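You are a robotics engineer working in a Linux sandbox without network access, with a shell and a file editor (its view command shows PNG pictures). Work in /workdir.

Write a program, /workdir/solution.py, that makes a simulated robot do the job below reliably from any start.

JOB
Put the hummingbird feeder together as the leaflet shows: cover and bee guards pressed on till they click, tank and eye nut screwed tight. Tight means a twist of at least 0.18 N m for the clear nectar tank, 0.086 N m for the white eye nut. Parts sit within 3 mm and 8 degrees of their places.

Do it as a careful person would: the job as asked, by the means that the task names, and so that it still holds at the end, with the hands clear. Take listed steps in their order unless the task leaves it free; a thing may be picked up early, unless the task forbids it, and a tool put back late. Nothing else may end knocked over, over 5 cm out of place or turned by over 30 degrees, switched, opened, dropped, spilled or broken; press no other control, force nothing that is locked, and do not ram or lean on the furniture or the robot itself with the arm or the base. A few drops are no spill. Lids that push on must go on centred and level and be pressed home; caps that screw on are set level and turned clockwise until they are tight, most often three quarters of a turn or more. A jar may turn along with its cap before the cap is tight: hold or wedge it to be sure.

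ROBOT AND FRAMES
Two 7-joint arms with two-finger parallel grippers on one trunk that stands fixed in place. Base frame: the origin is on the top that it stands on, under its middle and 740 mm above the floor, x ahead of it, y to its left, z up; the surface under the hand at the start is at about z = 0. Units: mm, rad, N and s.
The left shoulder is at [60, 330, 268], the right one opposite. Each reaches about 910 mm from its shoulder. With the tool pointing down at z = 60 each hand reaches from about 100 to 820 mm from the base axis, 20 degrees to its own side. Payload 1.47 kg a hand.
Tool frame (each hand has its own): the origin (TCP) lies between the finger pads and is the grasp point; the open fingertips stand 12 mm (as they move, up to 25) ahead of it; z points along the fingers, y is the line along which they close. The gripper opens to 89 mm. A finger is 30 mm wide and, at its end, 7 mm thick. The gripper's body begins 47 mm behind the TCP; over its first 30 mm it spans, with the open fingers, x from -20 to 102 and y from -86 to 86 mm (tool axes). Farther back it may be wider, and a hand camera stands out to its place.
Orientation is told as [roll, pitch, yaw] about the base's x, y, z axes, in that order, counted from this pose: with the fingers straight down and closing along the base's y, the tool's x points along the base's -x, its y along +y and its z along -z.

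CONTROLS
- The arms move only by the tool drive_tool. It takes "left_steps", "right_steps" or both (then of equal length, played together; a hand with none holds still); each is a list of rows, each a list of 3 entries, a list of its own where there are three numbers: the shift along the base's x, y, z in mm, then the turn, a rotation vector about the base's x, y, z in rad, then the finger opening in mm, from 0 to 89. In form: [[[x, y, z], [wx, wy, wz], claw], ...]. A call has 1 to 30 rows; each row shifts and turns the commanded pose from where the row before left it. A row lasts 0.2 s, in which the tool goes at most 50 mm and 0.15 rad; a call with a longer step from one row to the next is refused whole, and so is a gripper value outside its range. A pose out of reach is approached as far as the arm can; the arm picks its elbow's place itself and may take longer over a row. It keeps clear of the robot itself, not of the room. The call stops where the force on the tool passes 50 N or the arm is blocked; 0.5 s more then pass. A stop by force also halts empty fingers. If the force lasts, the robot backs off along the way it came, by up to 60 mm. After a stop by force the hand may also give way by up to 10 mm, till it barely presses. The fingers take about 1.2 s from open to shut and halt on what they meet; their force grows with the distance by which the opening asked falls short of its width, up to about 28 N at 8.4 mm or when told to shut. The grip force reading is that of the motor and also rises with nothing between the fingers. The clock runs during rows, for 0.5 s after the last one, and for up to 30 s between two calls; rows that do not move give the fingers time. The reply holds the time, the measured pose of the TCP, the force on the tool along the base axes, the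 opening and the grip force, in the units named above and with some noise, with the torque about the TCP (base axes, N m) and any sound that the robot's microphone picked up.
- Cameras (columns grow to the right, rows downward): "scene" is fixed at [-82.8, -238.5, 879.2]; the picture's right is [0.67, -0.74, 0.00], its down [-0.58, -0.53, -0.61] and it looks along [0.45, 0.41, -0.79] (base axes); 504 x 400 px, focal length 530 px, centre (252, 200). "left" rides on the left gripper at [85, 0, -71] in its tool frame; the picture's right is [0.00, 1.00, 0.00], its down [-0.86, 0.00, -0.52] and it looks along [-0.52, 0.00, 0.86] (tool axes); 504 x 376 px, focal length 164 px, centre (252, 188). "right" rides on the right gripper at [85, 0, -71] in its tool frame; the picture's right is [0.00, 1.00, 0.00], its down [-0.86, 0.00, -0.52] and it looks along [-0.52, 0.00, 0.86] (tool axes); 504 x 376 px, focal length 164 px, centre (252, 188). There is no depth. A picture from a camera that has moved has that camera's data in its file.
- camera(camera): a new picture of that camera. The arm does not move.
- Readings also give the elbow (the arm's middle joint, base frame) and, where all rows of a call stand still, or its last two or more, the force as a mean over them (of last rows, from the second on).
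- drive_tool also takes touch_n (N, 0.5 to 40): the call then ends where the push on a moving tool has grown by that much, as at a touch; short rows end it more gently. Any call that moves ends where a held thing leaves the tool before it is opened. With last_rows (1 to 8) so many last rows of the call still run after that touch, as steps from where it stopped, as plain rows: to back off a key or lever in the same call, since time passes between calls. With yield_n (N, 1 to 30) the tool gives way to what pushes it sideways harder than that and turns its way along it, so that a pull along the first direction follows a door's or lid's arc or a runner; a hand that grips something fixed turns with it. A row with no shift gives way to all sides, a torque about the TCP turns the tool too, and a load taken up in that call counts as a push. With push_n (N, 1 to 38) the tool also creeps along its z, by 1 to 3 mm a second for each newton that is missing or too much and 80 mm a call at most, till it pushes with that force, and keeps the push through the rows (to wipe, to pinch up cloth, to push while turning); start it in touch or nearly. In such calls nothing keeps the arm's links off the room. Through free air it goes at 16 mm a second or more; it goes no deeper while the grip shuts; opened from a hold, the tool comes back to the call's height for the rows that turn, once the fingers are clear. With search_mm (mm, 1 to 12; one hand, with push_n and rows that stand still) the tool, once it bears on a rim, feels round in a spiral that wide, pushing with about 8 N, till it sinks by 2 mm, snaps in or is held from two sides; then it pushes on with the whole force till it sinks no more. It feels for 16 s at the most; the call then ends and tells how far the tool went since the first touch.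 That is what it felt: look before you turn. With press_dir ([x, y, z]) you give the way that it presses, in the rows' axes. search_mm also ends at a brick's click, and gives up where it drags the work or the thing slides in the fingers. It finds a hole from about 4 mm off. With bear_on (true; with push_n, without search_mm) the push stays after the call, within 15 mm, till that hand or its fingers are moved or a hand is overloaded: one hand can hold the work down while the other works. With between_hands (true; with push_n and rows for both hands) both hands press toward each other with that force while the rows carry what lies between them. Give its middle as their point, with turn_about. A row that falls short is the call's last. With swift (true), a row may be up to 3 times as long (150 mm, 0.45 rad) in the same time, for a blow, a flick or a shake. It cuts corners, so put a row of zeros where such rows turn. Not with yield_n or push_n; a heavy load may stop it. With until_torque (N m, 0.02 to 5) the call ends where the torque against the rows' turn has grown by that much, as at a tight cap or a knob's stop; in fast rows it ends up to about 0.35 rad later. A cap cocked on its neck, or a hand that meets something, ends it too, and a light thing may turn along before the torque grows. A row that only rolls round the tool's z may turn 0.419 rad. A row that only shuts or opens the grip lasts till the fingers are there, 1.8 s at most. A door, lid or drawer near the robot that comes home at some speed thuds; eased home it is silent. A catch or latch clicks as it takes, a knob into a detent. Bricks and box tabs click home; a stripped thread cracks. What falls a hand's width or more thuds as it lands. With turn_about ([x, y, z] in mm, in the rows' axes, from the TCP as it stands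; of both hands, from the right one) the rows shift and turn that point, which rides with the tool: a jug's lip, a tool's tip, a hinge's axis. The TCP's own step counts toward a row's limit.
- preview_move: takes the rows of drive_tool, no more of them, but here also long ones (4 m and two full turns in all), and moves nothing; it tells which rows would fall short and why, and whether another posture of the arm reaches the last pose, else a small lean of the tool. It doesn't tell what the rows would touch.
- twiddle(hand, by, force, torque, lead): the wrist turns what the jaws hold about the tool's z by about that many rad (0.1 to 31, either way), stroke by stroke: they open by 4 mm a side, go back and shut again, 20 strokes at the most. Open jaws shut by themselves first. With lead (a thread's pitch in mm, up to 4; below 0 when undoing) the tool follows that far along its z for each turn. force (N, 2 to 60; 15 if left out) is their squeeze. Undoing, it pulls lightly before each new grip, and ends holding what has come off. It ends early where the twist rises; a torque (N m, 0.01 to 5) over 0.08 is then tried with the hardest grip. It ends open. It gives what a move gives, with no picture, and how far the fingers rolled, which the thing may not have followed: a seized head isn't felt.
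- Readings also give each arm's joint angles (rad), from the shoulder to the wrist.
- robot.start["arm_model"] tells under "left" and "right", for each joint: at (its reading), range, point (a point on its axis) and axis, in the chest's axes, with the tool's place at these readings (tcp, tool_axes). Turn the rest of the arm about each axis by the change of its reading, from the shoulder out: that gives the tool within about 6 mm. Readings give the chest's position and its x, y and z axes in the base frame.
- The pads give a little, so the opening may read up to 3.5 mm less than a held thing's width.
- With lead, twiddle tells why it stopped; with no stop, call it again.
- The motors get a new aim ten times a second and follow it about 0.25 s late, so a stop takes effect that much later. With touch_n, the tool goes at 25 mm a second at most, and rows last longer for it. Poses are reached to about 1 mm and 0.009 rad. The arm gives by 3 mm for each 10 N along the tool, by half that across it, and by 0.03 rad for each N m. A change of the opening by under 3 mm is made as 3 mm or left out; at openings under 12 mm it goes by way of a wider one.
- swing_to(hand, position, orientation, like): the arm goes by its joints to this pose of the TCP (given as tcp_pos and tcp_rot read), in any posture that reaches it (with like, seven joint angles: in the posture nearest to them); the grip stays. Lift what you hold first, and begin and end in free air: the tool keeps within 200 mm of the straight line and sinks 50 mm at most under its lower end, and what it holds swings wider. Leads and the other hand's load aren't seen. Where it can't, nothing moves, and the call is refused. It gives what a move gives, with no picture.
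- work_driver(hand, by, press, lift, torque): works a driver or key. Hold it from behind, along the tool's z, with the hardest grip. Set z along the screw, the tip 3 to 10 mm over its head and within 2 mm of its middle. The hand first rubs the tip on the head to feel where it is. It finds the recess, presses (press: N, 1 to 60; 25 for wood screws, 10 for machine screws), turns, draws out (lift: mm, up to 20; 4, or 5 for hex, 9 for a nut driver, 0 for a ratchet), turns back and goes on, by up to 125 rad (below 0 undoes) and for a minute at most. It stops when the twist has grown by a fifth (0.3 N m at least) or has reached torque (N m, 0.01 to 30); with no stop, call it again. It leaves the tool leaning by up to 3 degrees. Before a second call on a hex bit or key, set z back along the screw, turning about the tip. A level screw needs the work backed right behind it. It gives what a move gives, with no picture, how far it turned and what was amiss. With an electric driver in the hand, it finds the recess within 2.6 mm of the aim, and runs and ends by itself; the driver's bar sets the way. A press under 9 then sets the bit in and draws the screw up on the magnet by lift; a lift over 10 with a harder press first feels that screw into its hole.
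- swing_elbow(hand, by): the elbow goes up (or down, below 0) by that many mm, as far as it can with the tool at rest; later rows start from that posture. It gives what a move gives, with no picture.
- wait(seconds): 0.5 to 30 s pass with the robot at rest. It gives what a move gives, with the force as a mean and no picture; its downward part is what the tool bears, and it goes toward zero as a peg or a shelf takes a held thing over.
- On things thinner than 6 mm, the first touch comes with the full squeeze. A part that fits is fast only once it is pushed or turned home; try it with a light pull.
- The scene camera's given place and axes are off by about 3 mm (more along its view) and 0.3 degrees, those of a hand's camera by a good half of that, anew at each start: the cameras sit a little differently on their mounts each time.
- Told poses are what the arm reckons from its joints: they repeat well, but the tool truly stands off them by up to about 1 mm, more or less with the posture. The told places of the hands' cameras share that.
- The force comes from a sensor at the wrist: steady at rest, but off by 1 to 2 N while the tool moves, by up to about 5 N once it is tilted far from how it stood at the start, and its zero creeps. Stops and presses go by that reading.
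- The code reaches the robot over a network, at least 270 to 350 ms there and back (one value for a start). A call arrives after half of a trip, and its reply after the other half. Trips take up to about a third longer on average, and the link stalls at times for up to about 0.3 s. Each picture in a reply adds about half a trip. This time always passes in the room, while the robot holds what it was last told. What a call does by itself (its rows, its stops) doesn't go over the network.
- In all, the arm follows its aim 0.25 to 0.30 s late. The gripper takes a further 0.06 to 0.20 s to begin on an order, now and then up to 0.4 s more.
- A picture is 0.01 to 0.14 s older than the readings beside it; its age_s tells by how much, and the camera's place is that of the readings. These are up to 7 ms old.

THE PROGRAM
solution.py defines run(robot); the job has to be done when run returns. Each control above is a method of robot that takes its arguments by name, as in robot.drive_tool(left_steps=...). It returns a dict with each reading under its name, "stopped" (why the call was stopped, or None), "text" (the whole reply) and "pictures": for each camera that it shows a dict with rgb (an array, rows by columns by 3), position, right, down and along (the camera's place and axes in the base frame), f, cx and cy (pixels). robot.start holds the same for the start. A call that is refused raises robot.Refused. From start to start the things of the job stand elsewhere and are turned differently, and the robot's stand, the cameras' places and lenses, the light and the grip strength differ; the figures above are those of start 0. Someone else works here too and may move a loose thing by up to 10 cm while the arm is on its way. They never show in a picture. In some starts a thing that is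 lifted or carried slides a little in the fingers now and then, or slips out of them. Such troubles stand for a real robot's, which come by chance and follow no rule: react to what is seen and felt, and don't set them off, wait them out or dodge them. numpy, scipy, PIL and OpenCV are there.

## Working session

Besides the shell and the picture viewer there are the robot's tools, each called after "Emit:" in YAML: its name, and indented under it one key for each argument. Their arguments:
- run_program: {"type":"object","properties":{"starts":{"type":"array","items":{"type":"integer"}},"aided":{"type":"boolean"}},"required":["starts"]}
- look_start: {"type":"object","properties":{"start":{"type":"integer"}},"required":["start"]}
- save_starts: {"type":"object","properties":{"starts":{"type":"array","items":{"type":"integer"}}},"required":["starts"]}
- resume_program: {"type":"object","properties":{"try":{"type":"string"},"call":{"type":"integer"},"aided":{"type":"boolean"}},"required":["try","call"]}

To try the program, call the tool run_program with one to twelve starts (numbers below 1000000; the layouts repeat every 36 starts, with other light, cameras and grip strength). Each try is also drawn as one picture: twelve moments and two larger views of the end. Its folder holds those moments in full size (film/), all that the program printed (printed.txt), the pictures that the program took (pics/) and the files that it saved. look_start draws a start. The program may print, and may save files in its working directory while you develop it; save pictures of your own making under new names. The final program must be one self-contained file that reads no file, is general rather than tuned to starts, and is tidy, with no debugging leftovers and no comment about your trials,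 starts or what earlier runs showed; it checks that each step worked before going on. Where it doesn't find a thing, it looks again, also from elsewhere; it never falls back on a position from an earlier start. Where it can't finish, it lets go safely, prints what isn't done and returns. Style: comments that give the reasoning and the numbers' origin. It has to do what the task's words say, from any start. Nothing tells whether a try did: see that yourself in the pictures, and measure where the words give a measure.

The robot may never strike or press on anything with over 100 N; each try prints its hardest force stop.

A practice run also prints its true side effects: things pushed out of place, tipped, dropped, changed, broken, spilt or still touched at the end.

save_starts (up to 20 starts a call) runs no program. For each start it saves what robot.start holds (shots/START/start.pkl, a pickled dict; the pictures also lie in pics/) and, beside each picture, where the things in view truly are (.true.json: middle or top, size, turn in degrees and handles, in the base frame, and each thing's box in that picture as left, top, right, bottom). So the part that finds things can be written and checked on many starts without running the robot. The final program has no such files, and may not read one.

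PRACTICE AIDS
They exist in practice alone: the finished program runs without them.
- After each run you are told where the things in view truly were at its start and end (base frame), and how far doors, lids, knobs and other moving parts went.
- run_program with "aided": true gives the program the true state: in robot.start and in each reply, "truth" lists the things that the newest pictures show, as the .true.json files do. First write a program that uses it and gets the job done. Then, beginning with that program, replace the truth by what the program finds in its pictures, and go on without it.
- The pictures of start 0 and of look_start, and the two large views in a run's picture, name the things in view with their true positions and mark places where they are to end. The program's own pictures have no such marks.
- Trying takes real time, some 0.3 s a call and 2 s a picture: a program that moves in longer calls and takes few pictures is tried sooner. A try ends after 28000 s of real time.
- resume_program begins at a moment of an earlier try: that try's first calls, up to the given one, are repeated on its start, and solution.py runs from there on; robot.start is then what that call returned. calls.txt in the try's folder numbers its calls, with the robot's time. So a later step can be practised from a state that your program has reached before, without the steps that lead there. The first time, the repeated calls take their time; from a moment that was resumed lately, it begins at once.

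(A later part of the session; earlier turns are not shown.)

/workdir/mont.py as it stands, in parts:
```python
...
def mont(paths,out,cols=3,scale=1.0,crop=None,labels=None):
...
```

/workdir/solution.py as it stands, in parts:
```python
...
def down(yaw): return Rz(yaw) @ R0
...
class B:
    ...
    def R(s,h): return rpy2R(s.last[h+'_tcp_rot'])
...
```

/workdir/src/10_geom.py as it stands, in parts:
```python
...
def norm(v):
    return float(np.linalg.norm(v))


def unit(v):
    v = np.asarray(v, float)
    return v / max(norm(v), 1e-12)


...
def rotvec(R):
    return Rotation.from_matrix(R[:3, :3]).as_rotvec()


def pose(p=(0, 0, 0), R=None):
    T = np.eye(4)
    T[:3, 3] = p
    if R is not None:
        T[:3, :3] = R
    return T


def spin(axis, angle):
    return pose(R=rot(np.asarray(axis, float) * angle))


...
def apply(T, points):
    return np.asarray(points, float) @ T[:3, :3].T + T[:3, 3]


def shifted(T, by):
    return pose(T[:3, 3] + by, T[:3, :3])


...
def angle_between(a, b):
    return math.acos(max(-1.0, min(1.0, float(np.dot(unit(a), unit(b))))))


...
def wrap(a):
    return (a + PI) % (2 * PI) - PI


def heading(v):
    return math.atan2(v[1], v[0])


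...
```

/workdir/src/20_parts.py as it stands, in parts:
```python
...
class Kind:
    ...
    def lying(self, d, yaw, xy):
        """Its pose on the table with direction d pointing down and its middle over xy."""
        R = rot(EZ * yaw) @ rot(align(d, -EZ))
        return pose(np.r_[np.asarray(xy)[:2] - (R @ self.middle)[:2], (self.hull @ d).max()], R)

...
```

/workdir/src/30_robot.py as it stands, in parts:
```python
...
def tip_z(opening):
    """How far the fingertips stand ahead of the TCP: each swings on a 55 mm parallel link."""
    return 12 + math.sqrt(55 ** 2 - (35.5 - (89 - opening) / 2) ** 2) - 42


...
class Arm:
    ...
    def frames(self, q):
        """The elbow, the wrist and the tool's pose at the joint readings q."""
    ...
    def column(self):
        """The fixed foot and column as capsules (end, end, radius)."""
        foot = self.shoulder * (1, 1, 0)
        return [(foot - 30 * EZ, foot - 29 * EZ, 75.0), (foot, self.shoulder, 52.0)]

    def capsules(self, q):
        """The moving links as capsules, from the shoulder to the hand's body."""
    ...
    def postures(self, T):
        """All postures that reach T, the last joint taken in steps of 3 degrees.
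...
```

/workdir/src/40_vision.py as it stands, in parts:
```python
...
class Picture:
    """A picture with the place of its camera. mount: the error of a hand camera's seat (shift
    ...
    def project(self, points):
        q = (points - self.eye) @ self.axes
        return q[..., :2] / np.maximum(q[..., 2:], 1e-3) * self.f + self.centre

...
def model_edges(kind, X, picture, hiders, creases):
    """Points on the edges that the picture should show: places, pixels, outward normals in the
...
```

```bash
cd /workdir && cat dev/base0.py; cat dev/e5.py; cat dev/t1.py
```

```text
import numpy as np, math, cv2, pickle, time
from scipy.spatial.transform import Rotation as Rot
R0 = np.diag([-1.0, 1.0, -1.0])
def rpy2R(r): return Rot.from_euler('xyz', r).as_matrix() @ R0
def R2rpy(R): return Rot.from_matrix(R @ R0).as_euler('xyz')
def Rz(a): return Rot.from_rotvec([0,0,a]).as_matrix()
def Ry(a): return Rot.from_rotvec([0,a,0]).as_matrix()
def Rx(a): return Rot.from_rotvec([a,0,0]).as_matrix()
def down(yaw): return Rz(yaw) @ R0
def ray(pic,u,v):
    d=np.array(pic['along'])+(u-pic['cx'])/pic['f']*np.array(pic['right'])+(v-pic['cy'])/pic['f']*np.array(pic['down']); return d/np.linalg.norm(d)
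def onz(pic,u,v,z=0):
    d=ray(pic,u,v); p=np.array(pic['position']); return p+d*(z-p[2])/d[2]
def proj(pic,P):
    q=np.asarray(P,float)-pic['position']; w=q@pic['along']
    return np.stack([pic['cx']+pic['f']*(q@pic['right'])/w, pic['cy']+pic['f']*(q@pic['down'])/w],-1)
class B:
    def __init__(s,robot):
        s.r=robot; s.last=robot.start; s.op={h:robot.start[h+'_opening'] for h in('left','right')}; s.shots=[]
    def pos(s,h): return np.array(s.last[h+'_tcp_pos'],float)
    def R(s,h): return rpy2R(s.last[h+'_tcp_rot'])
    def call(s,name,**k):
        s.last=getattr(s.r,name)(**k); return s.last
    def go(s,h,p=None,R=None,op=None,step=45,**k):
        p0,Ra=s.pos(h),s.R(h)
        p=p0 if p is None else np.array(p,float); R=Ra if R is None else R
        if op is not None: s.op[h]=op
        w=Rot.from_matrix(R@Ra.T).as_rotvec(); d=p-p0
        n=max(1,math.ceil(np.linalg.norm(d)/step),math.ceil(np.linalg.norm(w)/0.14))
        rows=[[list(map(float,d/n)),list(map(float,w/n)),float(s.op[h])] for _ in range(n)]
        for i in range(0,n,30):
            r=s.call('drive_tool',**{h+'_steps':rows[i:i+30]},**k)
            if r['stopped']: print('stopped',r['stopped']); break
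        return r
    def shot(s,h,tag=''):
        r=s.r.camera(camera=h); p=r['pictures'][h]; p=dict(p); p['tag']=tag; p['tcp']=s.pos(h) if h!='scene' else None; p['R']=s.R(h) if h!='scene' else None; p['truth']=r.get('truth'); s.shots.append(p); return p
    def save(s): pickle.dump(s.shots,open('shots.pkl','wb'))
def tipz(op): return 12+math.sqrt(55**2-(35.465-(89-op)/2)**2)-42.04
def rep(b,h,tag):
    r=b.last; extra=[l for l in r['text'].split('\n') if not any(k in l for k in('tcp_','contact_force','ft_torque','opening','finger_force','joint','elbow','chest','clock'))]
    print(tag,'p',r[h+'_tcp_pos'],'r',r[h+'_tcp_rot'],'F',r[h+'_contact_force'],'T',r[h+'_ft_torque'],'op',r[h+'_opening'],r[h+'_finger_force'],extra)
def fine(b,h,p,R,tol=.3):
    b.go(h,p,R)
    for k in range(4):
        if np.linalg.norm((b.pos(h)-p)[:2])<tol: break
        b.go(h,p,R)
def grip(b,h,op):
    b.op[h]=op; b.call('drive_tool',**{h+'_steps':[[[0,0,0],[0,0,0],op]]})
def still(b,h,n,**k):
    return b.call('drive_tool',**{h+'_steps':[[[0,0,0],[0,0,0],b.op[h]]]*n},**k)
def lower(b,h,d,touch=3,step=2):
    n=math.ceil(d/step); return b.call('drive_tool',**{h+'_steps':[[[0,0,-d/n],[0,0,0],b.op[h]]]*n},touch_n=touch)
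def pick(b,h,p,R,op,z=120):
    p=np.array(p,float); b.go(h,[p[0],p[1],z],R,op); fine(b,h,p-R[:,2]*15,R); b.go(h,p,R); rep(b,h,'at'); grip(b,h,0); rep(b,h,'grip'); q=b.pos(h); b.go(h,[q[0],q[1],z]); return q
def run(robot):
    b=B(robot); h='left'
    b.go('right',[380,-100,300])
    C=np.array([177.5,533.5,0]); Bs=np.array([455.8,263.2,0])
    R=down(np.radians(15))
    b.go(h,[260,500,250])
    q=pick(b,h,C+[0,0,14+tipz(42)],R,56,150); b.shot(h,'held cover')
    b.go(h,[300,400,230]); b.go(h,[380,150,230],down(np.radians(0)))
    b.go('right',[350,-20,170],Rz(np.pi/2)@Ry(-1.3)@R0); b.shot('right','under cover');b.shots[-1]['other']=(b.pos('left'),b.R('left'))
    b.go('right',[350,-60,270],Rz(np.pi/2)@Ry(-1.3)@R0); b.go('right',[350,-250,300],R0)
    R=down(np.radians(-15))
    b.go(h,Bs+[0,0,150],R); fine(b,h,Bs+[0,0,q[2]+28],R); rep(b,h,'above'); b.shot(h,'cover above')
    lower(b,h,20); rep(b,h,'touch')
    for f in (8,15,22,30,38):
        still(b,h,6,push_n=f); rep(b,h,f'push {f}')
    grip(b,h,56); rep(b,h,'open'); b.go(h,Bs+[0,0,120]); b.shot(h,'done1'); b.go(h,Bs+[70,0,120],R0); b.shot(h,'done1');b.go(h,Bs+[0,40,120],down(-1.2)); b.shot(h,'done1');b.go(h,Bs+[0,-40,120],down(1.)); b.shot(h,'done1')
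    b.go(h,Bs+[0,0,150],R0)
    b.save()
import pickle,time,sys,json
for f in ('10_geom','20_parts','30_robot','40_vision'): 
    t=time.time(); exec(open(f'/workdir/src/{f}.py').read()); print(f,round(time.time()-t,2))
np.set_printoptions(precision=2,suppress=True,linewidth=160)
for k in PARTS:
    print(k.name,len(k.mesh.quads),len(k.cloud),len(k.fine),[(d.round(2),round(angle_between(d,-EZ)/DEG),round(apply(k.lying(d,0,(0,0)),k.middle)[2],1)) for d in k.lies])
def tool(r,h): return pose(r[h+'_tcp_pos'],Rotation.from_euler('xyz',r[h+'_tcp_rot']).as_matrix()@DOWN)
for s in range(0,40):
    d=pickle.load(open(f'/workdir/shots/{s}/start.pkl','rb'))
    arms={h:Arm(d,h) for h in HANDS}; shapes=list(MAST)
    for h,a in arms.items():
        q=d[h+'_joint angles']; e,w,T=a.frames(q); shapes+=a.column()+a.capsules(q)
        if s<2:
            t=time.time(); Q,E,W=a.postures(T); dt=time.time()-t
            print(h,(T-tool(d,h))[:3].round(2).ravel(),e-d[h+'_elbow'],len(Q),np.abs(Q-q).max(1).min(),max(np.abs(a.frames(x)[2]-T).max() for x in Q),dt)
    pics=[Picture(d['pictures'][h],shapes,tool(d,h),89,np.zeros(6)) for h in HANDS]+[Picture(d['pictures']['scene'],shapes)]
    t=time.time(); X=find_leaflet(pics)
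    print(s,None if X is None else (X[:2,3].round(),round(heading(X[:3,0])/DEG,1)),round(time.time()-t,1),end=' | ')
```

View /workdir/start0/pics/000_scene.png

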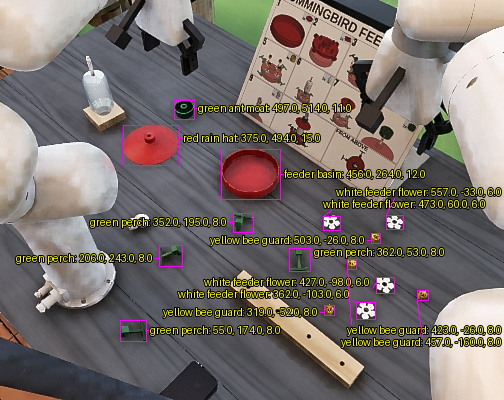

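```bash
cd /workdir && ls v | head -80; ls runs/*; ls shots/0 shots/0/*; cat shots/0/pics/*scene.true.json | head -c 2500; cat mont.py dev/crops.py
```

```text
a.png
b.png
c.png
runs/002_start1:
pics

runs/004_start0:
calls.txt
film
film.png
pics
printed.txt
shots.pkl
solution.py

runs/005_start0:
calls.txt
film
film.png
pics
printed.txt
shots.pkl
solution.py

runs/006_start3:
calls.txt
film
film.png
pics
printed.txt
shots.pkl
solution.py

runs/007_start0:
calls.txt
film
film.png
pics
printed.txt
solution.py

runs/008_start0:
calls.txt
film
film.png
pics
printed.txt
shots.pkl
solution.py
shots/0/start.pkl

shots/0:
pics
start.pkl

shots/0/pics:
000_left.json
000_left.png
000_left.true.json
000_right.json
000_right.png
000_right.true.json
000_scene.json
000_scene.png
000_scene.true.json
{"time_s": 0.0, "things": [{"name": "feeder basin", "centre": [456.0, 264.0, 12.0], "size": [124.0, 124.0, 24.0], "yaw": -98.0, "tilt": 0, "foot_top_z": [0.0, 24.0], "box": [221, 149, 280, 199]}, {"name": "green perch", "centre": [55.0, 174.0, 8.0], "size": [42.0, 40.0, 26.0], "yaw": -32.0, "tilt": 21, "foot_top_z": [-12.0, 27.0], "box": [120, 320, 146, 341]}, {"name": "white feeder flower", "centre": [473.0, 60.0, 6.0], "size": [32.0, 33.0, 11.0], "yaw": 11.0, "tilt": 0, "foot_top_z": [0.0, 11.0], "box": [323, 216, 340, 230]}, {"name": "green perch", "centre": [206.0, 243.0, 8.0], "size": [42.0, 40.0, 26.0], "yaw": 144.0, "tilt": 21, "foot_top_z": [-12.0, 27.0], "box": [159, 245, 182, 266]}, {"name": "white feeder flower", "centre": [557.0, -33.0, 6.0], "size": [32.0, 33.0, 11.0], "yaw": 31.0, "tilt": 0, "foot_top_z": [0.0, 11.0], "box": [386, 215, 403, 229]}, {"name": "green perch", "centre": [362.0, 53.0, 8.0], "size": [42.0, 40.0, 26.0], "yaw": -136.0, "tilt": 21, "foot_top_z": [-12.0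, 27.0], "box": [289, 248, 310, 271]}, {"name": "white feeder flower", "centre": [427.0, -98.0, 6.0], "size": [32.0, 33.0, 11.0], "yaw": 12.0, "tilt": 0, "foot_top_z": [0.0, 11.0], "box": [376, 277, 394, 293]}, {"name": "green perch", "centre": [352.0, 195.0, 8.0], "size": [42.0, 40.0, 26.0], "yaw": 27.0, "tilt": 21, "foot_top_z": [-12.0, 27.0], "box": [233, 213, 253, 232]}, {"name": "white feeder flower", "centre": [362.0, -103.0, 6.0], "size": [32.0, 33.0, 11.0], "yaw": -8.0, "tilt": 0, "foot_top_z": [0.0, 11.0], "box": [356, 302, 375, 319]}, {"name": "red rain hat", "centre": [375.0, 494.0, 15.0], "size": [124.0, 124.0, 30.0], "yaw": -174.0, "tilt": 0, "foot_top_z": [0.0, 30.0], "box": [123, 125, 179, 165]}, {"name": "green ant moat", "centre": [497.0, 514.0, 11.0], "size": [46.0, 44.0, 22.0], "yaw": 164.0, "tilt": 0, "foot_top_z": [0.0, 22.0], "box": [174, 100, 194, 119]}, {"name": "feeder cover", "centre": [178.0, 534.0, 16.0], "size": [166.0, 166.0, 31.0], "yaw": 60.0, "tilt": 0, "foot_top_z": [0.0, 31.0]}, {"name": "yellow bee guard", "centre": [503.0, -26.0, 8.0], "size": [16.0, 16.0, 16.0], "yaw": -118.0, "tilt": 0, "foot_top_z": [0.0, 16.0], "box": [371, 233, 380, 243]}, {"name": "yellow bee guard", "centre": [423.0, -26.0, 8.0], "size": [16.0, 16.0, 16.0], "yaw": 19.0, "tilt": 0, "foot_top_z": [0.0, 16.0], "box": [347, 259, 356, 269]}, {"name": "yellow bee guard", "centre": [319.0, -52.0, 8.0], "size": [16.0, 16.0, 16.0], "yaw": 162.0, "tilt": 0, "foot_top_z": [import sys
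from PIL import Image, ImageDraw
def mont(paths,out,cols=3,scale=1.0,crop=None,labels=None):
    ims=[Image.open(p).convert('RGB') if isinstance(p,str) else p for p in paths]
    if crop: ims=[i.crop(crop) for i in ims]
    ims=[i.resize((int(i.width*scale),int(i.height*scale)),Image.BICUBIC) for i in ims]
    w=max(i.width for i in ims);h=max(i.height for i in ims)
    M=Image.new('RGB',(w*cols,h*((len(ims)+cols-1)//cols)))
    for k,i in enumerate(ims):
        M.paste(i,((k%cols)*w,(k//cols)*h))
        t=labels[k] if labels else (paths[k][-32:] if isinstance(paths[k],str) else str(k))
        ImageDraw.Draw(M).text(((k%cols)*w+3,(k//cols)*h+2),t,fill=(255,255,0))
    M.save(out)
if __name__=='__main__':
    out,cols,scale=sys.argv[1],int(sys.argv[2]),float(sys.argv[3])
    mont(sys.argv[4:],out,cols,scale)
import sys; sys.path.insert(0,'/workdir/dev'); sys.path.insert(0,'/workdir')
from base0 import *
from mont import mont
from PIL import Image
def virt(pic,T,half,n=400,gam=0.7):
    """virtual pinhole view centred on T, up = world z"""
    C=np.array(pic['position']); a=np.array(T,float)-C; d=np.linalg.norm(a); a/=d
    r=np.cross(a,[0,0,1.]) if abs(a[2])<0.98 else -np.array(pic['right'])
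    r=r-a*(r@a); r/=np.linalg.norm(r); dn=np.cross(a,r)
    g=(np.arange(n)-(n-1)/2)/(n/2)*half
    P=np.array(T,float)+g[None,:,None]*r+g[:,None,None]*dn
    uv=proj(pic,P).astype(np.float32)
    im=cv2.remap(pic['rgb'],uv[...,0]-0.5,uv[...,1]-0.5,cv2.INTER_CUBIC).astype(float)
    im=(np.clip(im/max(np.percentile(im,99.5),60),0,1)**gam*255).astype(np.uint8)
    return Image.fromarray(im)
```

```bash
cd /workdir && cat > dev/lf.py <<'EOF'
import pickle,sys
sys.path.insert(0,'/workdir')
from mont import mont
from PIL import Image
S=pickle.load(open('runs/004_start0/shots.pkl','rb'))
print([(s['tag'],s['position']) for s in S])
mont([Image.fromarray(s['rgb']) for s in S],'v/a.png',3,1.0)
EOF
python3 dev/lf.py
```

```text
[('leaf 270 400', array([576.4, 399.2, 232.8])), ('leaf 270 290', array([575.9, 289.6, 234.7])), ('leaf 270 180', array([575.3, 181.4, 232.5])), ('leaf 270 70', array([575.4,  69.9, 233.8])), ('leaf 180 70', array([529.7,  69. , 166.6])), ('leaf 180 180', array([528.2, 179.7, 167.6])), ('leaf 180 290', array([529.3, 290.4, 165.9])), ('leaf 180 400', array([528.4, 399.6, 166.6])), ('leaf 110 400', array([503.1, 399.6, 122.6])), ('leaf 110 290', array([502.7, 289. , 123.8])), ('leaf 110 180', array([502.5, 180.8, 122.2])), ('leaf 110 70', array([502.8,  70.4, 122.9]))]
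```

View /workdir/v/a.png

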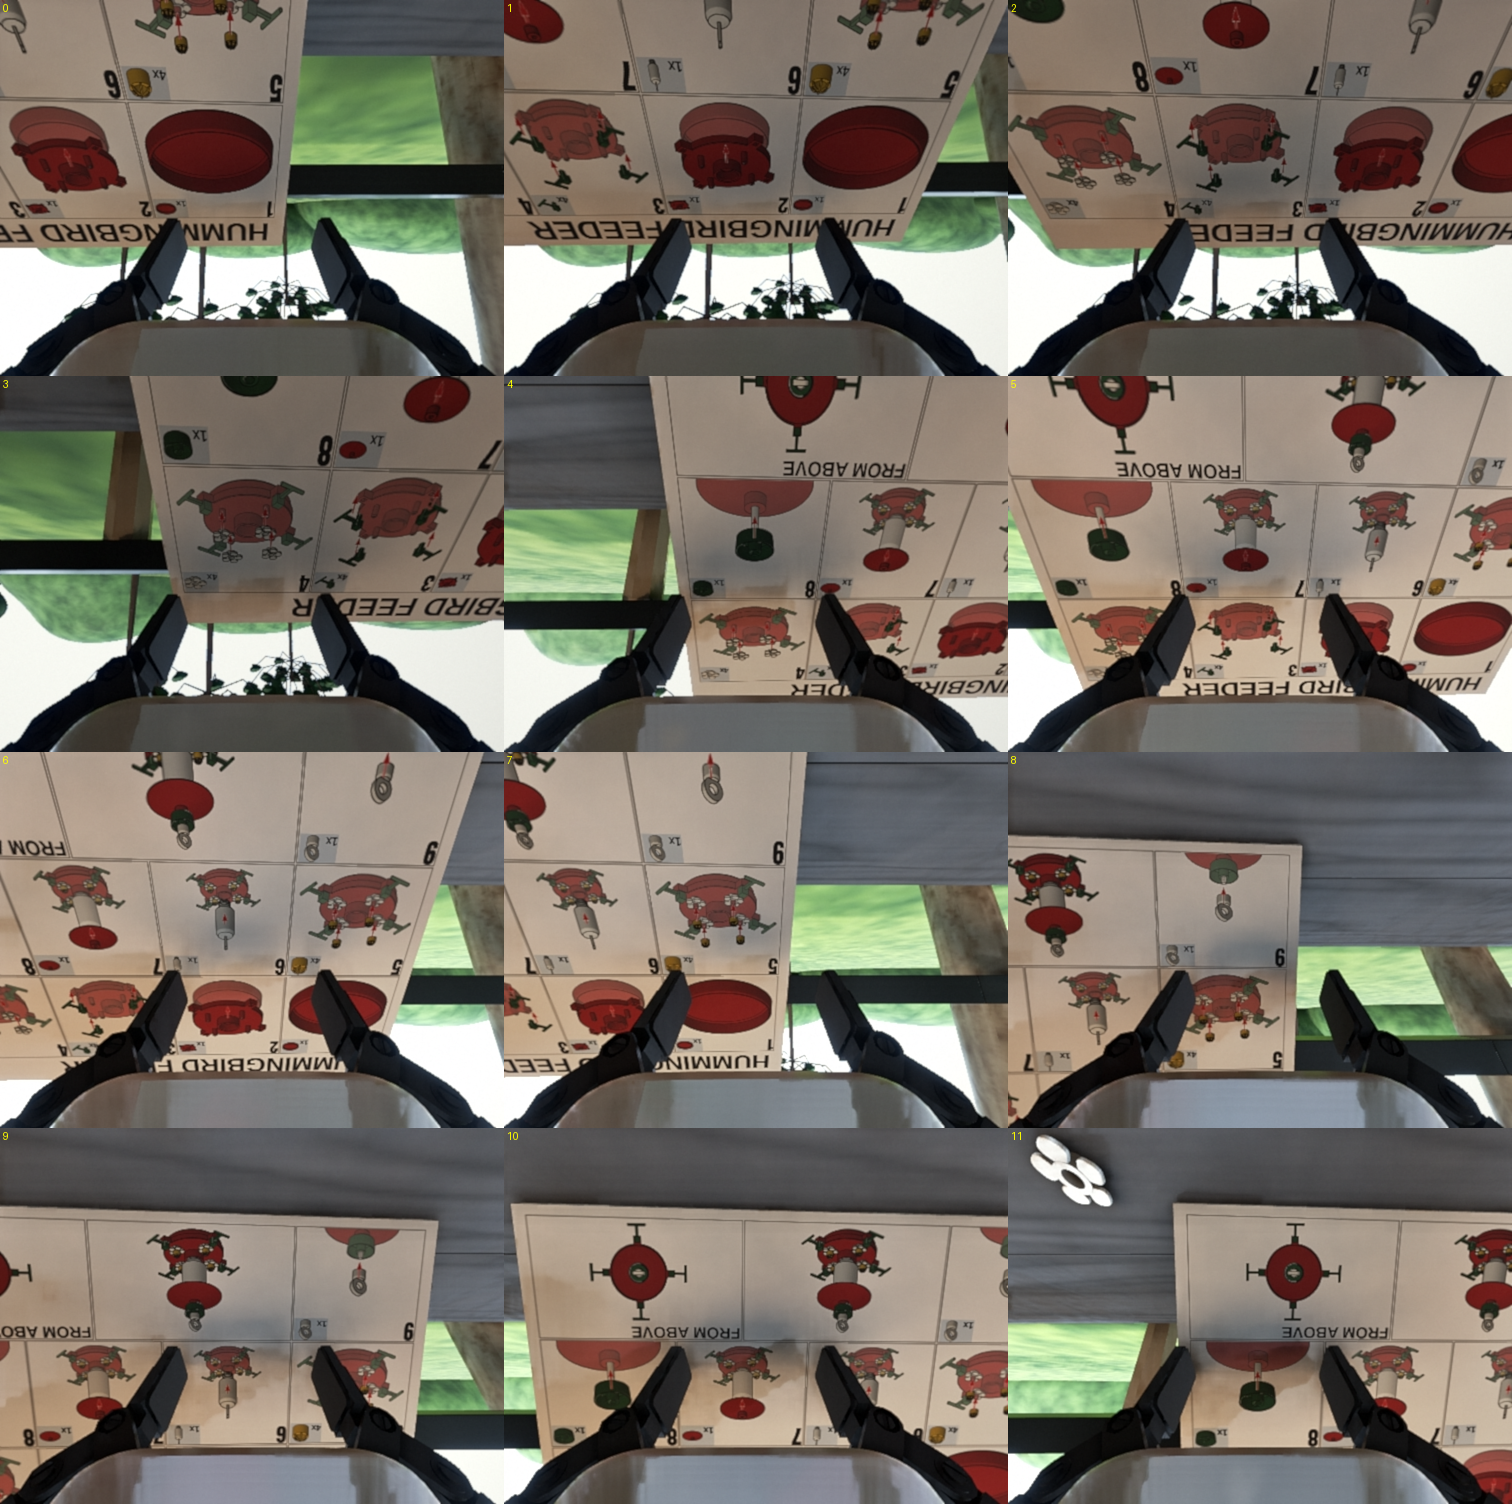

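```bash
cd /workdir && cat > src/50_rig.py <<'EOF'


# ======================================================================================
# The robot's controls
# ======================================================================================

ROW_MM, ROW_RAD, ROWS = 48.0, 0.145, 30      # just under drive_tool's limits


class Rig:
    """Sends calls to the robot and keeps the newest readings."""

    def __init__(self, robot):
        self.robot, self.reply = robot, robot.start
        self.arms = {hand: Arm(robot.start, hand) for hand in HANDS}
        self.mounts = {hand: np.zeros(6) for hand in HANDS}
        self.asked = {hand: float(robot.start[hand + "_opening"]) for hand in HANDS}
        self.sounds = []

    def call(self, control, **arguments):
        self.reply = getattr(self.robot, control)(**arguments)
        self.sounds += re.findall(r"heard: (.*)", self.reply["text"])
        return self.reply

    def read(self, hand, name):
        return np.array(self.reply[hand + "_" + name], float)

    def tool(self, hand):
        return pose(self.read(hand, "tcp_pos"),
                    Rotation.from_euler("xyz", self.read(hand, "tcp_rot")).as_matrix() @ DOWN)

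    def joints(self, hand):
        return self.read(hand, "joint angles")

    def opening(self, hand):
        return float(self.read(hand, "opening"))

    def shapes(self):
        """The whole robot as capsules."""
        return MAST + [c for hand, arm in self.arms.items()
                       for c in arm.column() + arm.capsules(self.joints(hand))]

    def picture(self, hand):
        shot = self.call("camera", camera=hand)["pictures"][hand]
        return Picture(shot, self.shapes(), self.tool(hand), self.opening(hand), self.mounts[hand])

    def rows(self, hand, poses, mm=ROW_MM, rad=ROW_RAD):
        """The rows that lead from the measured pose through the poses."""
        out, at = [], self.tool(hand)
        for T in poses:
            shift, turn = T[:3, 3] - at[:3, 3], rotvec(T[:3, :3] @ at[:3, :3].T)
            n = max(1, math.ceil(norm(shift) / mm), math.ceil(norm(turn) / rad))
            out += [[(shift / n).tolist(), (turn / n).tolist(), self.asked[hand]]] * n
            at = T
        return out

    def play(self, hand, rows, **options):
        """Runs rows; gives the reason if they were stopped."""
        for first in range(0, len(rows), ROWS):
            stopped = self.call("drive_tool", **{hand + "_steps": rows[first:first + ROWS]},
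                                **options)["stopped"]
            if stopped:
                return stopped
        return None

    def drive(self, hand, poses, mm=ROW_MM, rad=ROW_RAD, **options):
        return self.play(hand, self.rows(hand, poses, mm, rad), **options)

    def stand(self, hand, count, **options):
        return self.play(hand, [[[0, 0, 0], [0, 0, 0], self.asked[hand]]] * count, **options)

    def fingers(self, hand, opening):
        self.asked[hand] = float(np.clip(opening, 0, 89))
        self.stand(hand, 1)

    def settle_at(self, hand, T, within=0.3):
        """A move ends up to 1 mm off; repeating it takes out most of that."""
        for _ in range(5):
            stopped = self.drive(hand, [T])
            off = inv(T) @ self.tool(hand)
            if stopped or (norm((T[:3, :3] @ off[:3, 3])[:2]) < within and norm(rotvec(off)) < 0.01):
                break
        return stopped
EOF
cat > dev/x0.py <<'EOF'


import pickle, time
np.set_printoptions(precision=2,suppress=True,linewidth=170)
START0=pickle.load(open('/workdir/shots/0/start.pkl','rb'))
def mkrig(robot,mount=(0.41,1.79,1.47,0,0,0)):
    robot.start.setdefault('arm_model',START0['arm_model'])
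    g=Rig(robot); g.mounts['left'][:]=mount; return g
def rep(g,h,tag):
    r=g.reply; extra=[l for l in r['text'].split('\n') if not any(k in l for k in('tcp_','contact_force','ft_torque','opening','finger_force','joint','elbow','chest','clock'))]
    print(tag,'p',r[h+'_tcp_pos'],'r',r[h+'_tcp_rot'],'F',r[h+'_contact_force'],'T',r[h+'_ft_torque'],'op',r[h+'_opening'],r[h+'_finger_force'],[e[:260] for e in extra])
def show(X): return f"{X[:3,3].round(2)} yaw {heading(X[:3,0])/DEG:.1f} tilt {angle_between(X[:3,2],EZ)/DEG:.1f}"
NV=[0]
def overlay(pics,items,name,half=40):
    tiles=[]
    for p in pics:
        kind,X=items[0]; c=p.project(apply(X,kind.middle)); d=norm(apply(X,kind.middle)-p.eye); hp=max(kind.radius*1.5,25)/d*p.f*1.2; s=150/hp
        M=np.array([[s,0,150-s*c[0]],[0,s,150-s*c[1]]]); im=cv2.warpAffine(p.rgb,M,(300,300),flags=cv2.INTER_CUBIC); im=(np.clip(im/255,0,1)**.7*255).astype(np.uint8)
        for kind,X in items:
            _,uv,_,o=model_edges(kind,X,p,[],kind.creases)
            for (u,v),oo in zip(uv*s+M[:,2],o):
                if 0<=u<299 and 0<=v<299: im[int(v+.5),int(u+.5)]=(0,255,255) if oo else (255,0,255)
        tiles.append(im)
    NV[0]+=1; cv2.imwrite(f'ov{NV[0]:02d}_{name}.png',np.concatenate(tiles,1)[...,::-1])
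def look(g,h,kind,X,yaw,z=110,spread=(20,20,2,.5,.5,.5),name=''):
    m=apply(X,kind.middle); pics=[]
    for back in (85,10):
        T=pose([m[0],m[1],z],down(yaw)); T=T@pose((-back,0,0)); g.drive(h,[T]); pics.append(g.picture(h))
    t=time.time(); Y,f=fit(kind,X,pics,spread); print('look',kind.name,show(Y),round(f,2),round(time.time()-t,2)); overlay(pics,[(kind,Y)],name or kind.name.replace(' ','_')); return Y
def grasp_pose(site,y,z,width,depth,u=0):
    y,z=unit(y),unit(z); R=np.c_[np.cross(y,z),y,z]
    return pose(np.array(site,float)-R@np.array([u,0,tip_z(width)-depth]),R)
def pick(g,h,X,G,pre,z=120):
    T=X@G; g.asked[h]=pre; A=T@pose((0,0,-25)); g.drive(h,[pose([A[0,3],A[1,3],z],A[:3,:3])]); g.settle_at(h,A); g.drive(h,[T],mm=10); T=g.tool(h); g.fingers(h,0); rep(g,h,'grip'); G=inv(X)@g.tool(h)
    T=g.tool(h); g.drive(h,[shifted(T,EZ*(z-T[2,3]))]); return G
def inhand(g,h,kind,G,name=''):
    p=g.picture(h); X=p.tool@inv(G); Y,f=fit(kind,X,[p],(2,.5,1,.03,.08,.05),(3,2,1.5),p.tool[:3,:3]); d=p.tool[:3,:3].T@(apply(Y,kind.middle)-apply(X,kind.middle)); print('inhand',kind.name,d,p.tool[:3,:3].T@rotvec(Y@inv(X))/DEG,round(f,2)); overlay([p],[(kind,Y)],'held_'+kind.name.replace(' ','_')); return inv(Y)@p.tool
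EOF
cat > dev/x1.py <<'EOF'
def run(robot):
    g=mkrig(robot); h='left'
    C=pose((458.73,262.72,15.9),rot(EZ*29.9*DEG))
    C=look(g,h,BOWL,C,0,150,(3,3,1,.005,.005,.05))
    for (xy,yaw,k,off) in (((362,53),-136,2,0),((352,195),27,0,1.0),((206,243),144,3,2.0)):
        X=PERCH.lying(PERCH.lies[0],yaw*DEG,xy)
        X=look(g,h,PERCH,X,1.5,110,(20,20,1,.05,.05,.5))
        best=None
        for s in (1,-1):
            G=grasp_pose((0,0,7),s*EY,-EZ,13,5)
            S=C@spin(EZ,k*PI/2)@pose((SOCKET_AT,0,DECK))
            c=0
            for T in (X@G,S@G):
                az=heading(T[:3,3]-g.arms[h].shoulder); c=max(c,abs(wrap(heading(T[:3,0])-az)))
            if best is None or c<best[0]: best=(c,G)
        print('q7',best[0]); G=best[1]
        def turnto(T,z):
            a=g.tool(h); az0=heading(a[:3,3]-g.arms[h].shoulder); az1=heading(T[:3,3]-g.arms[h].shoulder)
            y0=az0+wrap(heading(a[:3,0])-az0); y1=az1+wrap(heading(T[:3,0])-az1)
            g.drive(h,[pose(np.r_[(a[:2,3]*(1-t)+T[:2,3]*t),z],down(y0*(1-t)+y1*t+PI)) for t in (.33,.66,1)])
        turnto(X@G,130)
        G=pick(g,h,X,G,30)
        turnto(S@G,120)
        G2=inhand(g,h,PERCH,G)
        T=S@G; T=shifted(T,EY*off)
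        g.settle_at(h,shifted(T,EZ*16)); rep(g,h,'above')
        p=g.picture(h); overlay([p],[(PERCH,p.tool@inv(G)),(BOWL,C)],'above')
        print('goal',T[:3,3])
        s=g.drive(h,[shifted(T,-EZ*1.5)],mm=1.5,touch_n=3); rep(g,h,'down')
        if g.tool(h)[2,3]>T[2,3]+3:
            g.stand(h,3,push_n=10,search_mm=3); rep(g,h,'search')
        g.stand(h,4,push_n=10); rep(g,h,'push')
        g.fingers(h,26); rep(g,h,'open'); g.drive(h,[shifted(g.tool(h),EZ*60)])
        look(g,h,PERCH,S,0,130,(3,3,3,.1,.1,.1),'placed')
        C=look(g,h,BOWL,C,0,150,(3,3,1,.005,.005,.05))
EOF
cat src/[1-5]0*.py dev/x0.py dev/x1.py > solution.py; tail -3 runs/008_start0/calls.txt | cut -c1-200
```

```text
34 55.9 s drive_tool
35 56.1 s camera
36 58.1 s drive_tool
```

Emit:
resume_program:
  try: "008_start0"
  call: 36

```text
start 0: the program crashed; ended at 60 s after 2 calls; force stops 0; side effects: none; picture: runs/009_start0/film.png
truly, at the start (base frame, mm): feeder basin middle [456.0, 264.0, 12.0], turned -98.0 degrees; green perch middle [55.0, 174.0, 8.0], turned -32.0 degrees; white feeder flower middle [473.0, 60.0, 6.0], turned 11.0 degrees; green perch middle [206.0, 243.0, 8.0], turned 144.0 degrees; white feeder flower middle [557.0, -33.0, 6.0], turned 31.0 degrees; green perch middle [362.0, 53.0, 8.0], turned -136.0 degrees; white feeder flower middle [427.0, -98.0, 6.0], turned 12.0 degrees; green perch middle [352.0, 195.0, 8.0], turned 27.0 degrees; white feeder flower middle [362.0, -103.0, 6.0], turned -8.0 degrees; red rain hat middle [375.0, 494.0, 15.0], turned -174.0 degrees; green ant moat middle [497.0, 514.0, 11.0], turned 164.0 degrees; feeder cover middle [178.0, 534.0, 16.0], turned 60.0 degrees; yellow bee guard middle [503.0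, -26.0, 8.0], turned -118.0 degrees; yellow bee guard middle [423.0, -26.0, 8.0], turned 19.0 degrees; yellow bee guard middle [319.0, -52.0, 8.0], turned 162.0 degrees; yellow bee guard middle [457.0, -160.0, 8.0], turned 108.0 degrees
truly, at the end (base frame, mm): feeder basin middle [459.0, 263.0, 12.0], turned -98.0 degrees; green perch middle [55.0, 174.0, 8.0], turned -32.0 degrees; white feeder flower middle [473.0, 60.0, 6.0], turned 11.0 degrees; white feeder flower middle [557.0, -33.0, 6.0], turned 31.0 degrees; green perch middle [362.0, 53.0, 8.0], turned -136.0 degrees; white feeder flower middle [427.0, -98.0, 6.0], turned 12.0 degrees; green perch middle [352.0, 195.0, 8.0], turned 27.0 degrees; white feeder flower middle [362.0, -103.0, 6.0], turned -8.0 degrees; red rain hat middle [375.0, 494.0, 15.0], turned -174.0 degrees; green ant moat middle [497.0, 514.0, 11.0], turned 164.0 degrees; feeder cover middle [459.0, 263.0, 32.0], turned 30.0 degrees; yellow bee guard middle [503.0, -26.0, 8.0], turned -118.0 degrees; yellow bee guard middle [423.0, -26.0, 8.0], turned 19.0 degrees; yellow bee guard middle [319.0, -52.0, 8.0], turned 162.0 degrees; yellow bee guard middle [457.0, -160.0, 8.0], turned 108.0 degrees; clear nectar tank middle [362.0, 643.0, 90.0], turned -97.0 degrees
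Traceback (most recent call last):
  File "solution.py", line 976, in run
    C=look(g,h,BOWL,C,0,150,(3,3,1,.005,.005,.05))
  File "solution.py", line 963, in look
    T=pose([m[0],m[1],z],down(yaw)); T=T@pose((-back,0,0)); g.drive(h,[T]); pics.append(g.picture(h))
                                                                                        ~~~~~~~~~^^^
  File "solution.py", line 897, in picture
    return Picture(shot, self.shapes(), self.tool(hand), self.opening(hand), self.mounts[hand])
                         ~~~~~~~~~~~^^
  File "solution.py", line 893, in shapes
    for c in arm.column() + arm.capsules(self.joints(hand))]
                                         ~~~~~~~~~~~^^^^^^
  File "solution.py", line 885, in joints
    return self.read(hand, "joint angles")
           ~~~~~~~~~^^^^^^^^^^^^^^^^^^^^^^
  File "solution.py", line 878, in read
    return np.array(self.reply[hand + "_" + name], float)
                    ~~~~~~~~~~^^^^^^^^^^^^^^^^^^^
KeyError: 'left_joint angles'
```

```bash
cd /workdir && python3 - <<'EOF'
s=open('src/50_rig.py').read()
s=s.replace("self.robot, self.reply = robot, robot.start","self.robot, self.reply = robot, dict(robot.start)")
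s=s.replace("        self.reply = getattr(self.robot, control)(**arguments)\n","        self.reply.update(getattr(self.robot, control)(**arguments))\n")
open('src/50_rig.py','w').write(s)
s=open('dev/x1.py').read()
s=s.replace("g=mkrig(robot); h='left'\n","g=mkrig(robot); h='left'; r=robot.camera(camera='left'); print({k:v for k,v in r.items() if k!='pictures'}, {k:v for k,v in r['pictures']['left'].items() if k!='rgb'})\n")
open('dev/x1.py','w').write(s)
EOF
cat src/[1-5]0*.py dev/x0.py dev/x1.py > solution.py
```

```text
(no output)
```

Emit:
resume_program:
  try: "008_start0"
  call: 36

```text
start 0: the program ran to its end; ended at 201 s after 110 calls; force stops 0; side effects: none; picture: runs/010_start0/film.png
truly, at the start (base frame, mm): feeder basin middle [456.0, 264.0, 12.0], turned -98.0 degrees; green perch middle [55.0, 174.0, 8.0], turned -32.0 degrees; white feeder flower middle [473.0, 60.0, 6.0], turned 11.0 degrees; green perch middle [206.0, 243.0, 8.0], turned 144.0 degrees; white feeder flower middle [557.0, -33.0, 6.0], turned 31.0 degrees; green perch middle [362.0, 53.0, 8.0], turned -136.0 degrees; white feeder flower middle [427.0, -98.0, 6.0], turned 12.0 degrees; green perch middle [352.0, 195.0, 8.0], turned 27.0 degrees; white feeder flower middle [362.0, -103.0, 6.0], turned -8.0 degrees; red rain hat middle [375.0, 494.0, 15.0], turned -174.0 degrees; green ant moat middle [497.0, 514.0, 11.0], turned 164.0 degrees; feeder cover middle [178.0, 534.0, 16.0], turned 60.0 degrees; yellow bee guard middle [503.0, -26.0, 8.0], turned -118.0 degrees; yellow bee guard middle [423.0, -26.0, 8.0], turned 19.0 degrees; yellow bee guard middle [319.0, -52.0, 8.0], turned 162.0 degrees; yellow bee guard middle [457.0, -160.0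, 8.0], turned 108.0 degrees
truly, at the end (base frame, mm): feeder basin middle [459.0, 263.0, 12.0], turned -98.0 degrees; green perch middle [55.0, 174.0, 8.0], turned -32.0 degrees; white feeder flower middle [473.0, 60.0, 6.0], turned 11.0 degrees; white feeder flower middle [557.0, -33.0, 6.0], turned 31.0 degrees; green perch middle [362.0, 53.0, 8.0], turned -136.0 degrees; white feeder flower middle [427.0, -98.0, 6.0], turned 12.0 degrees; green perch middle [352.0, 195.0, 8.0], turned 27.0 degrees; white feeder flower middle [362.0, -103.0, 6.0], turned -8.0 degrees; red rain hat middle [375.0, 494.0, 15.0], turned -174.0 degrees; green ant moat middle [497.0, 514.0, 11.0], turned 164.0 degrees; feeder cover middle [459.0, 263.0, 32.0], turned 30.0 degrees; yellow bee guard middle [503.0, -26.0, 8.0], turned -118.0 degrees; yellow bee guard middle [423.0, -26.0, 8.0], turned 19.0 degrees; yellow bee guard middle [319.0, -52.0, 8.0], turned 162.0 degrees; yellow bee guard middle [457.0, -160.0, 8.0], turned 108.0 degrees; clear nectar tank middle [362.0, 643.0, 90.0], turned -97.0 degrees
t_mean force: [0.61, -0.29, 0.64]', 'right_mean force: [-0.04, 0.0, -0.45]']
look perch [396.85 223.68  30.39] yaw -150.2 tilt 13.1 0.26 0.01
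look covered basin [459.04 262.63  16.  ] yaw 30.1 tilt 0.2 0.95 0.02
look perch [339.68 188.25  10.54] yaw 27.6 tilt 20.0 0.99 0.01
q7 0.9269800380034772
grip p [407.0, 278.9, 131.3] r [0.002, 0.014, 0.817] F [0.6, 0.0, 0.2] T [-0.01, 0.08, -0.01] op 0.0 22.6 ['left_mean force: [0.49, -0.02, 0.13]', 'right_mean force: [0.03, -0.17, -0.38]']
inhand perch [ 1.13 -0.08  0.01] [-0.41  0.11  1.31] 0.34
above p [529.3, 357.7, 169.7] r [-0.07, -0.23, 0.839] F [0.3, -0.2, 0.3] T [0.0, 0.04, -0.01] op 0.0 22.7 []
goal [546.4  370.8  175.93]
down p [532.4, 359.3, 168.2] r [-0.078, -0.244, 0.841] F [0.6, -0.2, 0.3] T [0.01, 0.09, 0.0] op 0.0 22.7 []
push p [535.8, 361.9, 152.4] r [-0.078, -0.244, 0.841] F [0.3, -0.3, 0.3] T [0.02, 0.04, 0.01] op 0.0 22.4 ['left_mean force: [0.63, -0.11, 0.26]', 'right_mean force: [-0.08, -0.04, -0.41]']
open p [535.9, 361.8, 152.6] r [-0.078, -0.244, 0.841] F [0.3, -0.3, 0.3] T [0.02, 0.04, 0.01] op 25.9 0.1 ['left_mean force: [0.29, -0.33, 0.28]', 'right_mean force: [-0.07, -0.02, -0.41]']
look perch [525.1  299.16  34.56] yaw 25.1 tilt 0.5 0.11 0.01
look covered basin [458.87 262.57  15.96] yaw 30.1 tilt 0.2 0.93 0.02
look perch [217.32 234.66  10.77] yaw 144.5 tilt 20.3 0.99 0.01
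q7 2.3893873893296442
grip p [326.1, 295.5, 131.6] r [-0.014, 0.04, 0.932] F [0.3, -0.4, 0.0] T [0.06, 0.03, -0.01] op 0.0 23.0 ['left_mean force: [0.25, -0.38, 0.04]', 'right_mean force: [0.07, -0.01, -0.37]']
inhand perch [ 1.34  0.44 -1.11] [-1.2  -1.06  0.59] 0.99
above p [326.2, 301.1, 129.6] r [-0.017, 0.068, 0.976] F [0.4, -0.2, 0.3] T [0.03, 0.05, 0.0] op 0.0 23.1 []
goal [353.32 223.29 123.36]
down p [312.6, 335.1, 166.0] r [0.066, 0.318, 1.499] F [0.6, -0.7, 0.2] T [0.1, 0.09, -0.04] op 0.0 22.1 []
search p [311.9, 334.6, 163.8] r [0.061, 0.322, 1.496] F [0.5, -0.8, 0.4] T [0.14, 0.05, -0.03] op 0.0 22.2 ['left_mean force: [0.56, -0.81, 0.47]', 'right_mean force: [0.08, 0.08, -0.37]']
push p [311.1, 335.3, 162.6] r [0.061, 0.322, 1.496] F [0.6, -0.4, 0.0] T [0.06, 0.08, -0.04] op 0.0 22.5 []
open p [311.1, 335.3, 162.6] r [0.061, 0.322, 1.496] F [0.6, -0.3, 0.1] T [0.05, 0.08, -0.03] op 25.9 0.0 ['left_mean force: [0.6, -0.39, 0.12]', 'right_mean force: [0.04, 0.02, -0.4]']
look perch [498.99 201.55  25.01] yaw -66.2 tilt 9.9 0.14 0.01
look covered basin [458.98 262.46  15.98] yaw 30.1 tilt 0.2 0.94 0.02
```

```bash
cd /workdir && head -12 runs/010_start0/printed.txt | cut -c1-1200; head -30 runs/010_start0/calls.txt | cut -c1-250
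```

```text
{'stopped': None, 'text': 'taken', 'taken': ''} {'position': array([370.3, 263.3, 220.4]), 'right': array([0., 1., 0.]), 'down': array([ 0.86, -0.  ,  0.51]), 'along': array([ 0.51,  0.  , -0.86]), 'f': 164.2, 'cx': 252.0, 'cy': 188.0, 'age_s': 0.04}
look covered basin [458.89 262.46  16.  ] yaw 30.1 tilt 0.1 0.95 0.03
look perch [372.11  61.51  11.09] yaw -130.2 tilt 21.3 0.96 0.01
q7 1.6029189346526413
grip p [409.6, 173.8, 131.4] r [0.119, 0.038, -0.084] F [0.3, -0.3, 0.4] T [0.03, 0.04, 0.0] op 0.0 21.7 ['left_mean force: [0.27, -0.26, 0.38]', 'right_mean force: [0.02, -0.05, -0.24]']
inhand perch [-1.03  0.04  0.05] [-0.13  0.41 -0.2 ] 0.04
above p [501.6, 330.8, 119.7] r [-0.15, 0.304, -0.461] F [0.2, -0.4, 0.2] T [0.05, 0.03, -0.02] op 0.0 21.8 []
goal [500.76 331.13 103.79]
down p [500.3, 331.2, 102.1] r [-0.138, 0.309, -0.457] F [0.6, -0.3, 0.5] T [0.03, 0.07, -0.02] op 0.0 21.6 []
push p [495.3, 330.6, 87.6] r [-0.138, 0.309, -0.457] F [0.6, -0.2, 0.7] T [0.02, 0.05, -0.02] op 0.0 21.7 ['left_mean force: [0.6, -0.21, 0.54]', 'right_mean force: [-0.04, -0.04, -0.45]']
open p [495.2, 330.8, 87.5] r [-0.138, 0.309, -0.457] F [0.6, -0.3, 0.7] T [0.04, 0.06, -0.02] op 25.9 0.1 ['left_mean force: [0.61, -0.29, 0.64]', 'right_mean force: [-0.04, 0.0, -0.45]']
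look perch [396.85 223.68  30.39] yaw -150.2 tilt 13.1 0.26 0.01
1 1.5 s drive_tool
2 3.4 s drive_tool
3 5.0 s drive_tool
4 6.4 s drive_tool
5 7.5 s drive_tool
6 9.6 s drive_tool
7 11.1 s drive_tool
8 11.3 s camera
9 13.3 s drive_tool
10 15.3 s drive_tool
11 19.1 s drive_tool
12 19.4 s camera
13 20.9 s drive_tool
14 24.6 s drive_tool
15 26.3 s drive_tool
16 27.5 s drive_tool
17 28.5 s drive_tool
18 29.7 s drive_tool
19 30.7 s drive_tool
20 31.0 s camera
21 33.4 s drive_tool
22 35.4 s drive_tool
23 37.4 s drive_tool
24 39.5 s drive_tool
25 41.5 s drive_tool
26 43.5 s drive_tool
27 45.8 s drive_tool
28 47.0 s drive_tool
29 47.3 s camera
30 48.7 s drive_tool
```

View /workdir/runs/010_start0/film.png

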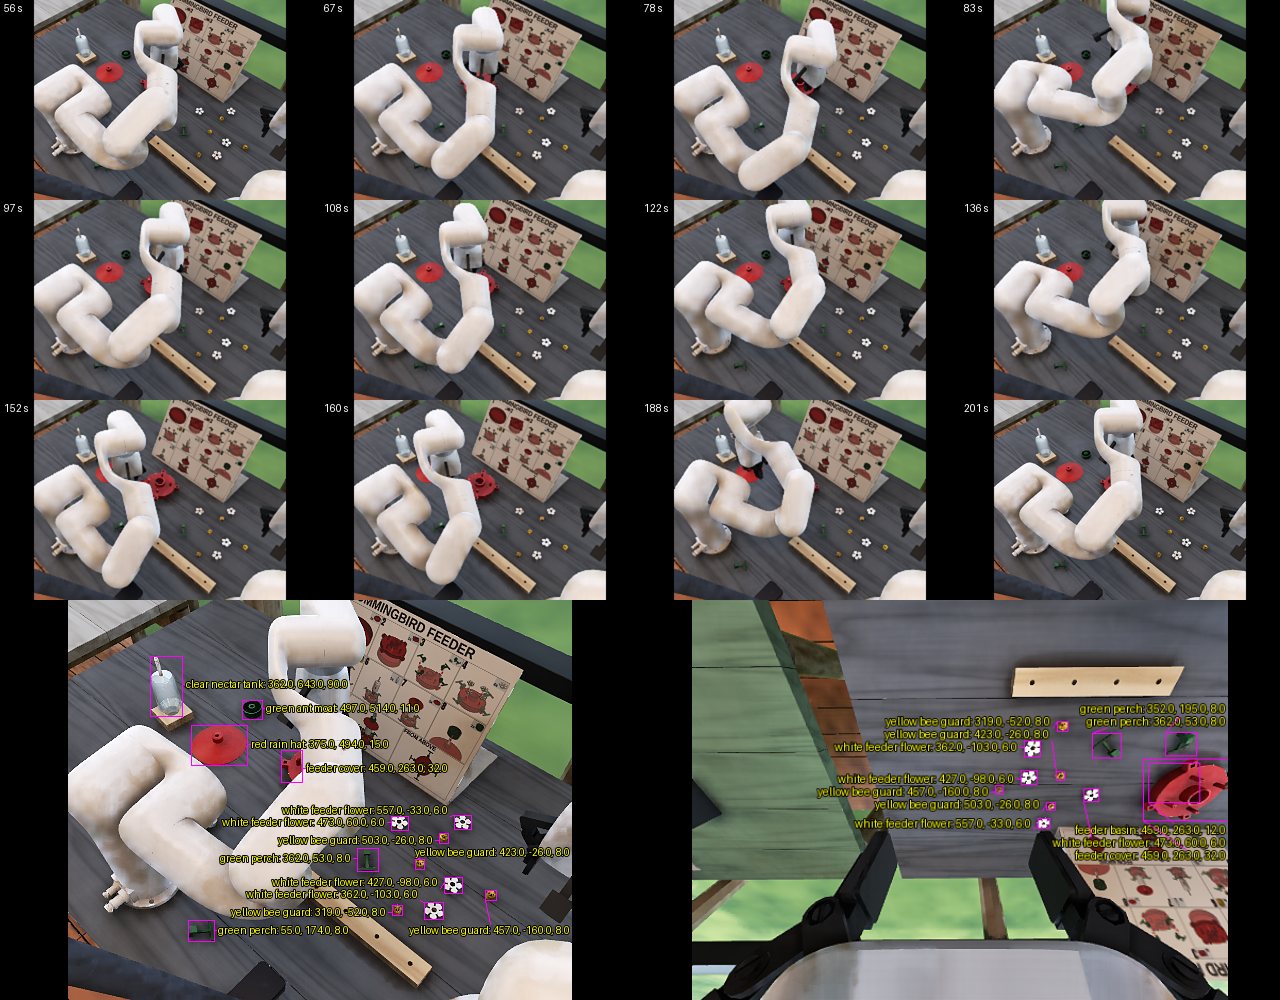

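```bash
cd /workdir && cat >> dev/x0.py <<'EOF'
def swivel(arm,q):
    e,w,T=arm.frames(q); d=unit(w-arm.shoulder); up=unit(EZ-d*d[2]); v=e-arm.shoulder; v=v-d*(v@d)
    return math.atan2(v@np.cross(d,up),v@up)
LOG=open('log.txt','w'); NC=[0]
_call=Rig.call
def call(self,control,**k):
    t=time.time(); r=_call(self,control,**k); NC[0]+=1
    hs=[h for h in HANDS if h+'_steps' in k or k.get('hand')==h or k.get('camera')==h] or HANDS
    for h in hs:
        extra=[l for l in r['text'].split('\n') if not any(w in l for w in('tcp_','contact_force','ft_torque','opening:','finger_force','joint angles','_elbow','chest','clock','mean force'))]
        opts={a:b for a,b in k.items() if not a.endswith('_steps') and a not in('hand','camera')}
        if control in('camera','preview_move'): print(NC[0],control,h,extra,f'{time.time()-t:.1f}',file=LOG)
        else: print(NC[0],control,h,len(k.get(h+'_steps',[])),opts,'p',r[h+'_tcp_pos'],'r',r[h+'_tcp_rot'],'F',r[h+'_contact_force'],'T',r[h+'_ft_torque'],'op',r[h+'_opening'],r[h+'_finger_force'],'q',np.array(r[h+'_joint angles']),'sw',round(swivel(self.arms[h],r[h+'_joint angles'])/DEG),extra,f't{r["clock"]} {time.time()-t:.1f}',file=LOG)
    LOG.flush(); return r
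Rig.call=call
def rpy(T): return Rotation.from_matrix(T[:3,:3]@DOWN).as_euler('xyz').tolist()
def upright(g,h,T):
    Q,E,W=g.arms[h].postures(T); c=[abs(swivel(g.arms[h],q))+0.3*abs(q[2]) for q in Q]; return Q[int(np.argmin(c))]
def swing(g,h,T): return g.call('swing_to',hand=h,position=T[:3,3].tolist(),orientation=rpy(T),like=upright(g,h,T).tolist())
EOF
cat > dev/x2.py <<'EOF'
def run(robot):
    g=mkrig(robot); h='left'
    print(g.arms[h].limits, g.joints(h), swivel(g.arms[h],g.joints(h))/DEG)
    def at(x,y,z,rel,tilt=(0,0,0)):
        az=heading(np.array([x,y,0])-g.arms[h].shoulder); return pose((x,y,z),rot(rot(EZ*az)@np.array(tilt))@down(az+PI+rel))
    def go(*a): 
        s=g.drive(h,[at(*a)]); print(a,'q',g.joints(h),'sw',round(swivel(g.arms[h],g.joints(h))/DEG),s)
    swing(g,h,at(420,260,170,2.5)); print('q',g.joints(h),'sw',round(swivel(g.arms[h],g.joints(h))/DEG))
    for rel in (2.0,1,0,-1,-2,-2.6,-1,1,2.6,2.9,1,0): go(420,260,170,rel)
    for p in ((360,50,130),(450,-100,130),(200,120,130),(260,330,130),(200,520,130),(380,400,130),(420,260,330),(420,260,130),(300,100,130),(420,260,130)): go(*p,0)
    for t in ((0,-.8,0),(0,0,0),(0,.7,0),(0,0,0),(.8,0,0),(0,0,0),(-.8,0,0),(0,0,0)): go(380,100,150,0,t)
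    g.call('swing_elbow',hand=h,by=200); print('q',g.joints(h),'sw',round(swivel(g.arms[h],g.joints(h))/DEG))
EOF
cat src/[1-5]0*.py dev/x0.py dev/x2.py > solution.py
```

```text
(no output)
```

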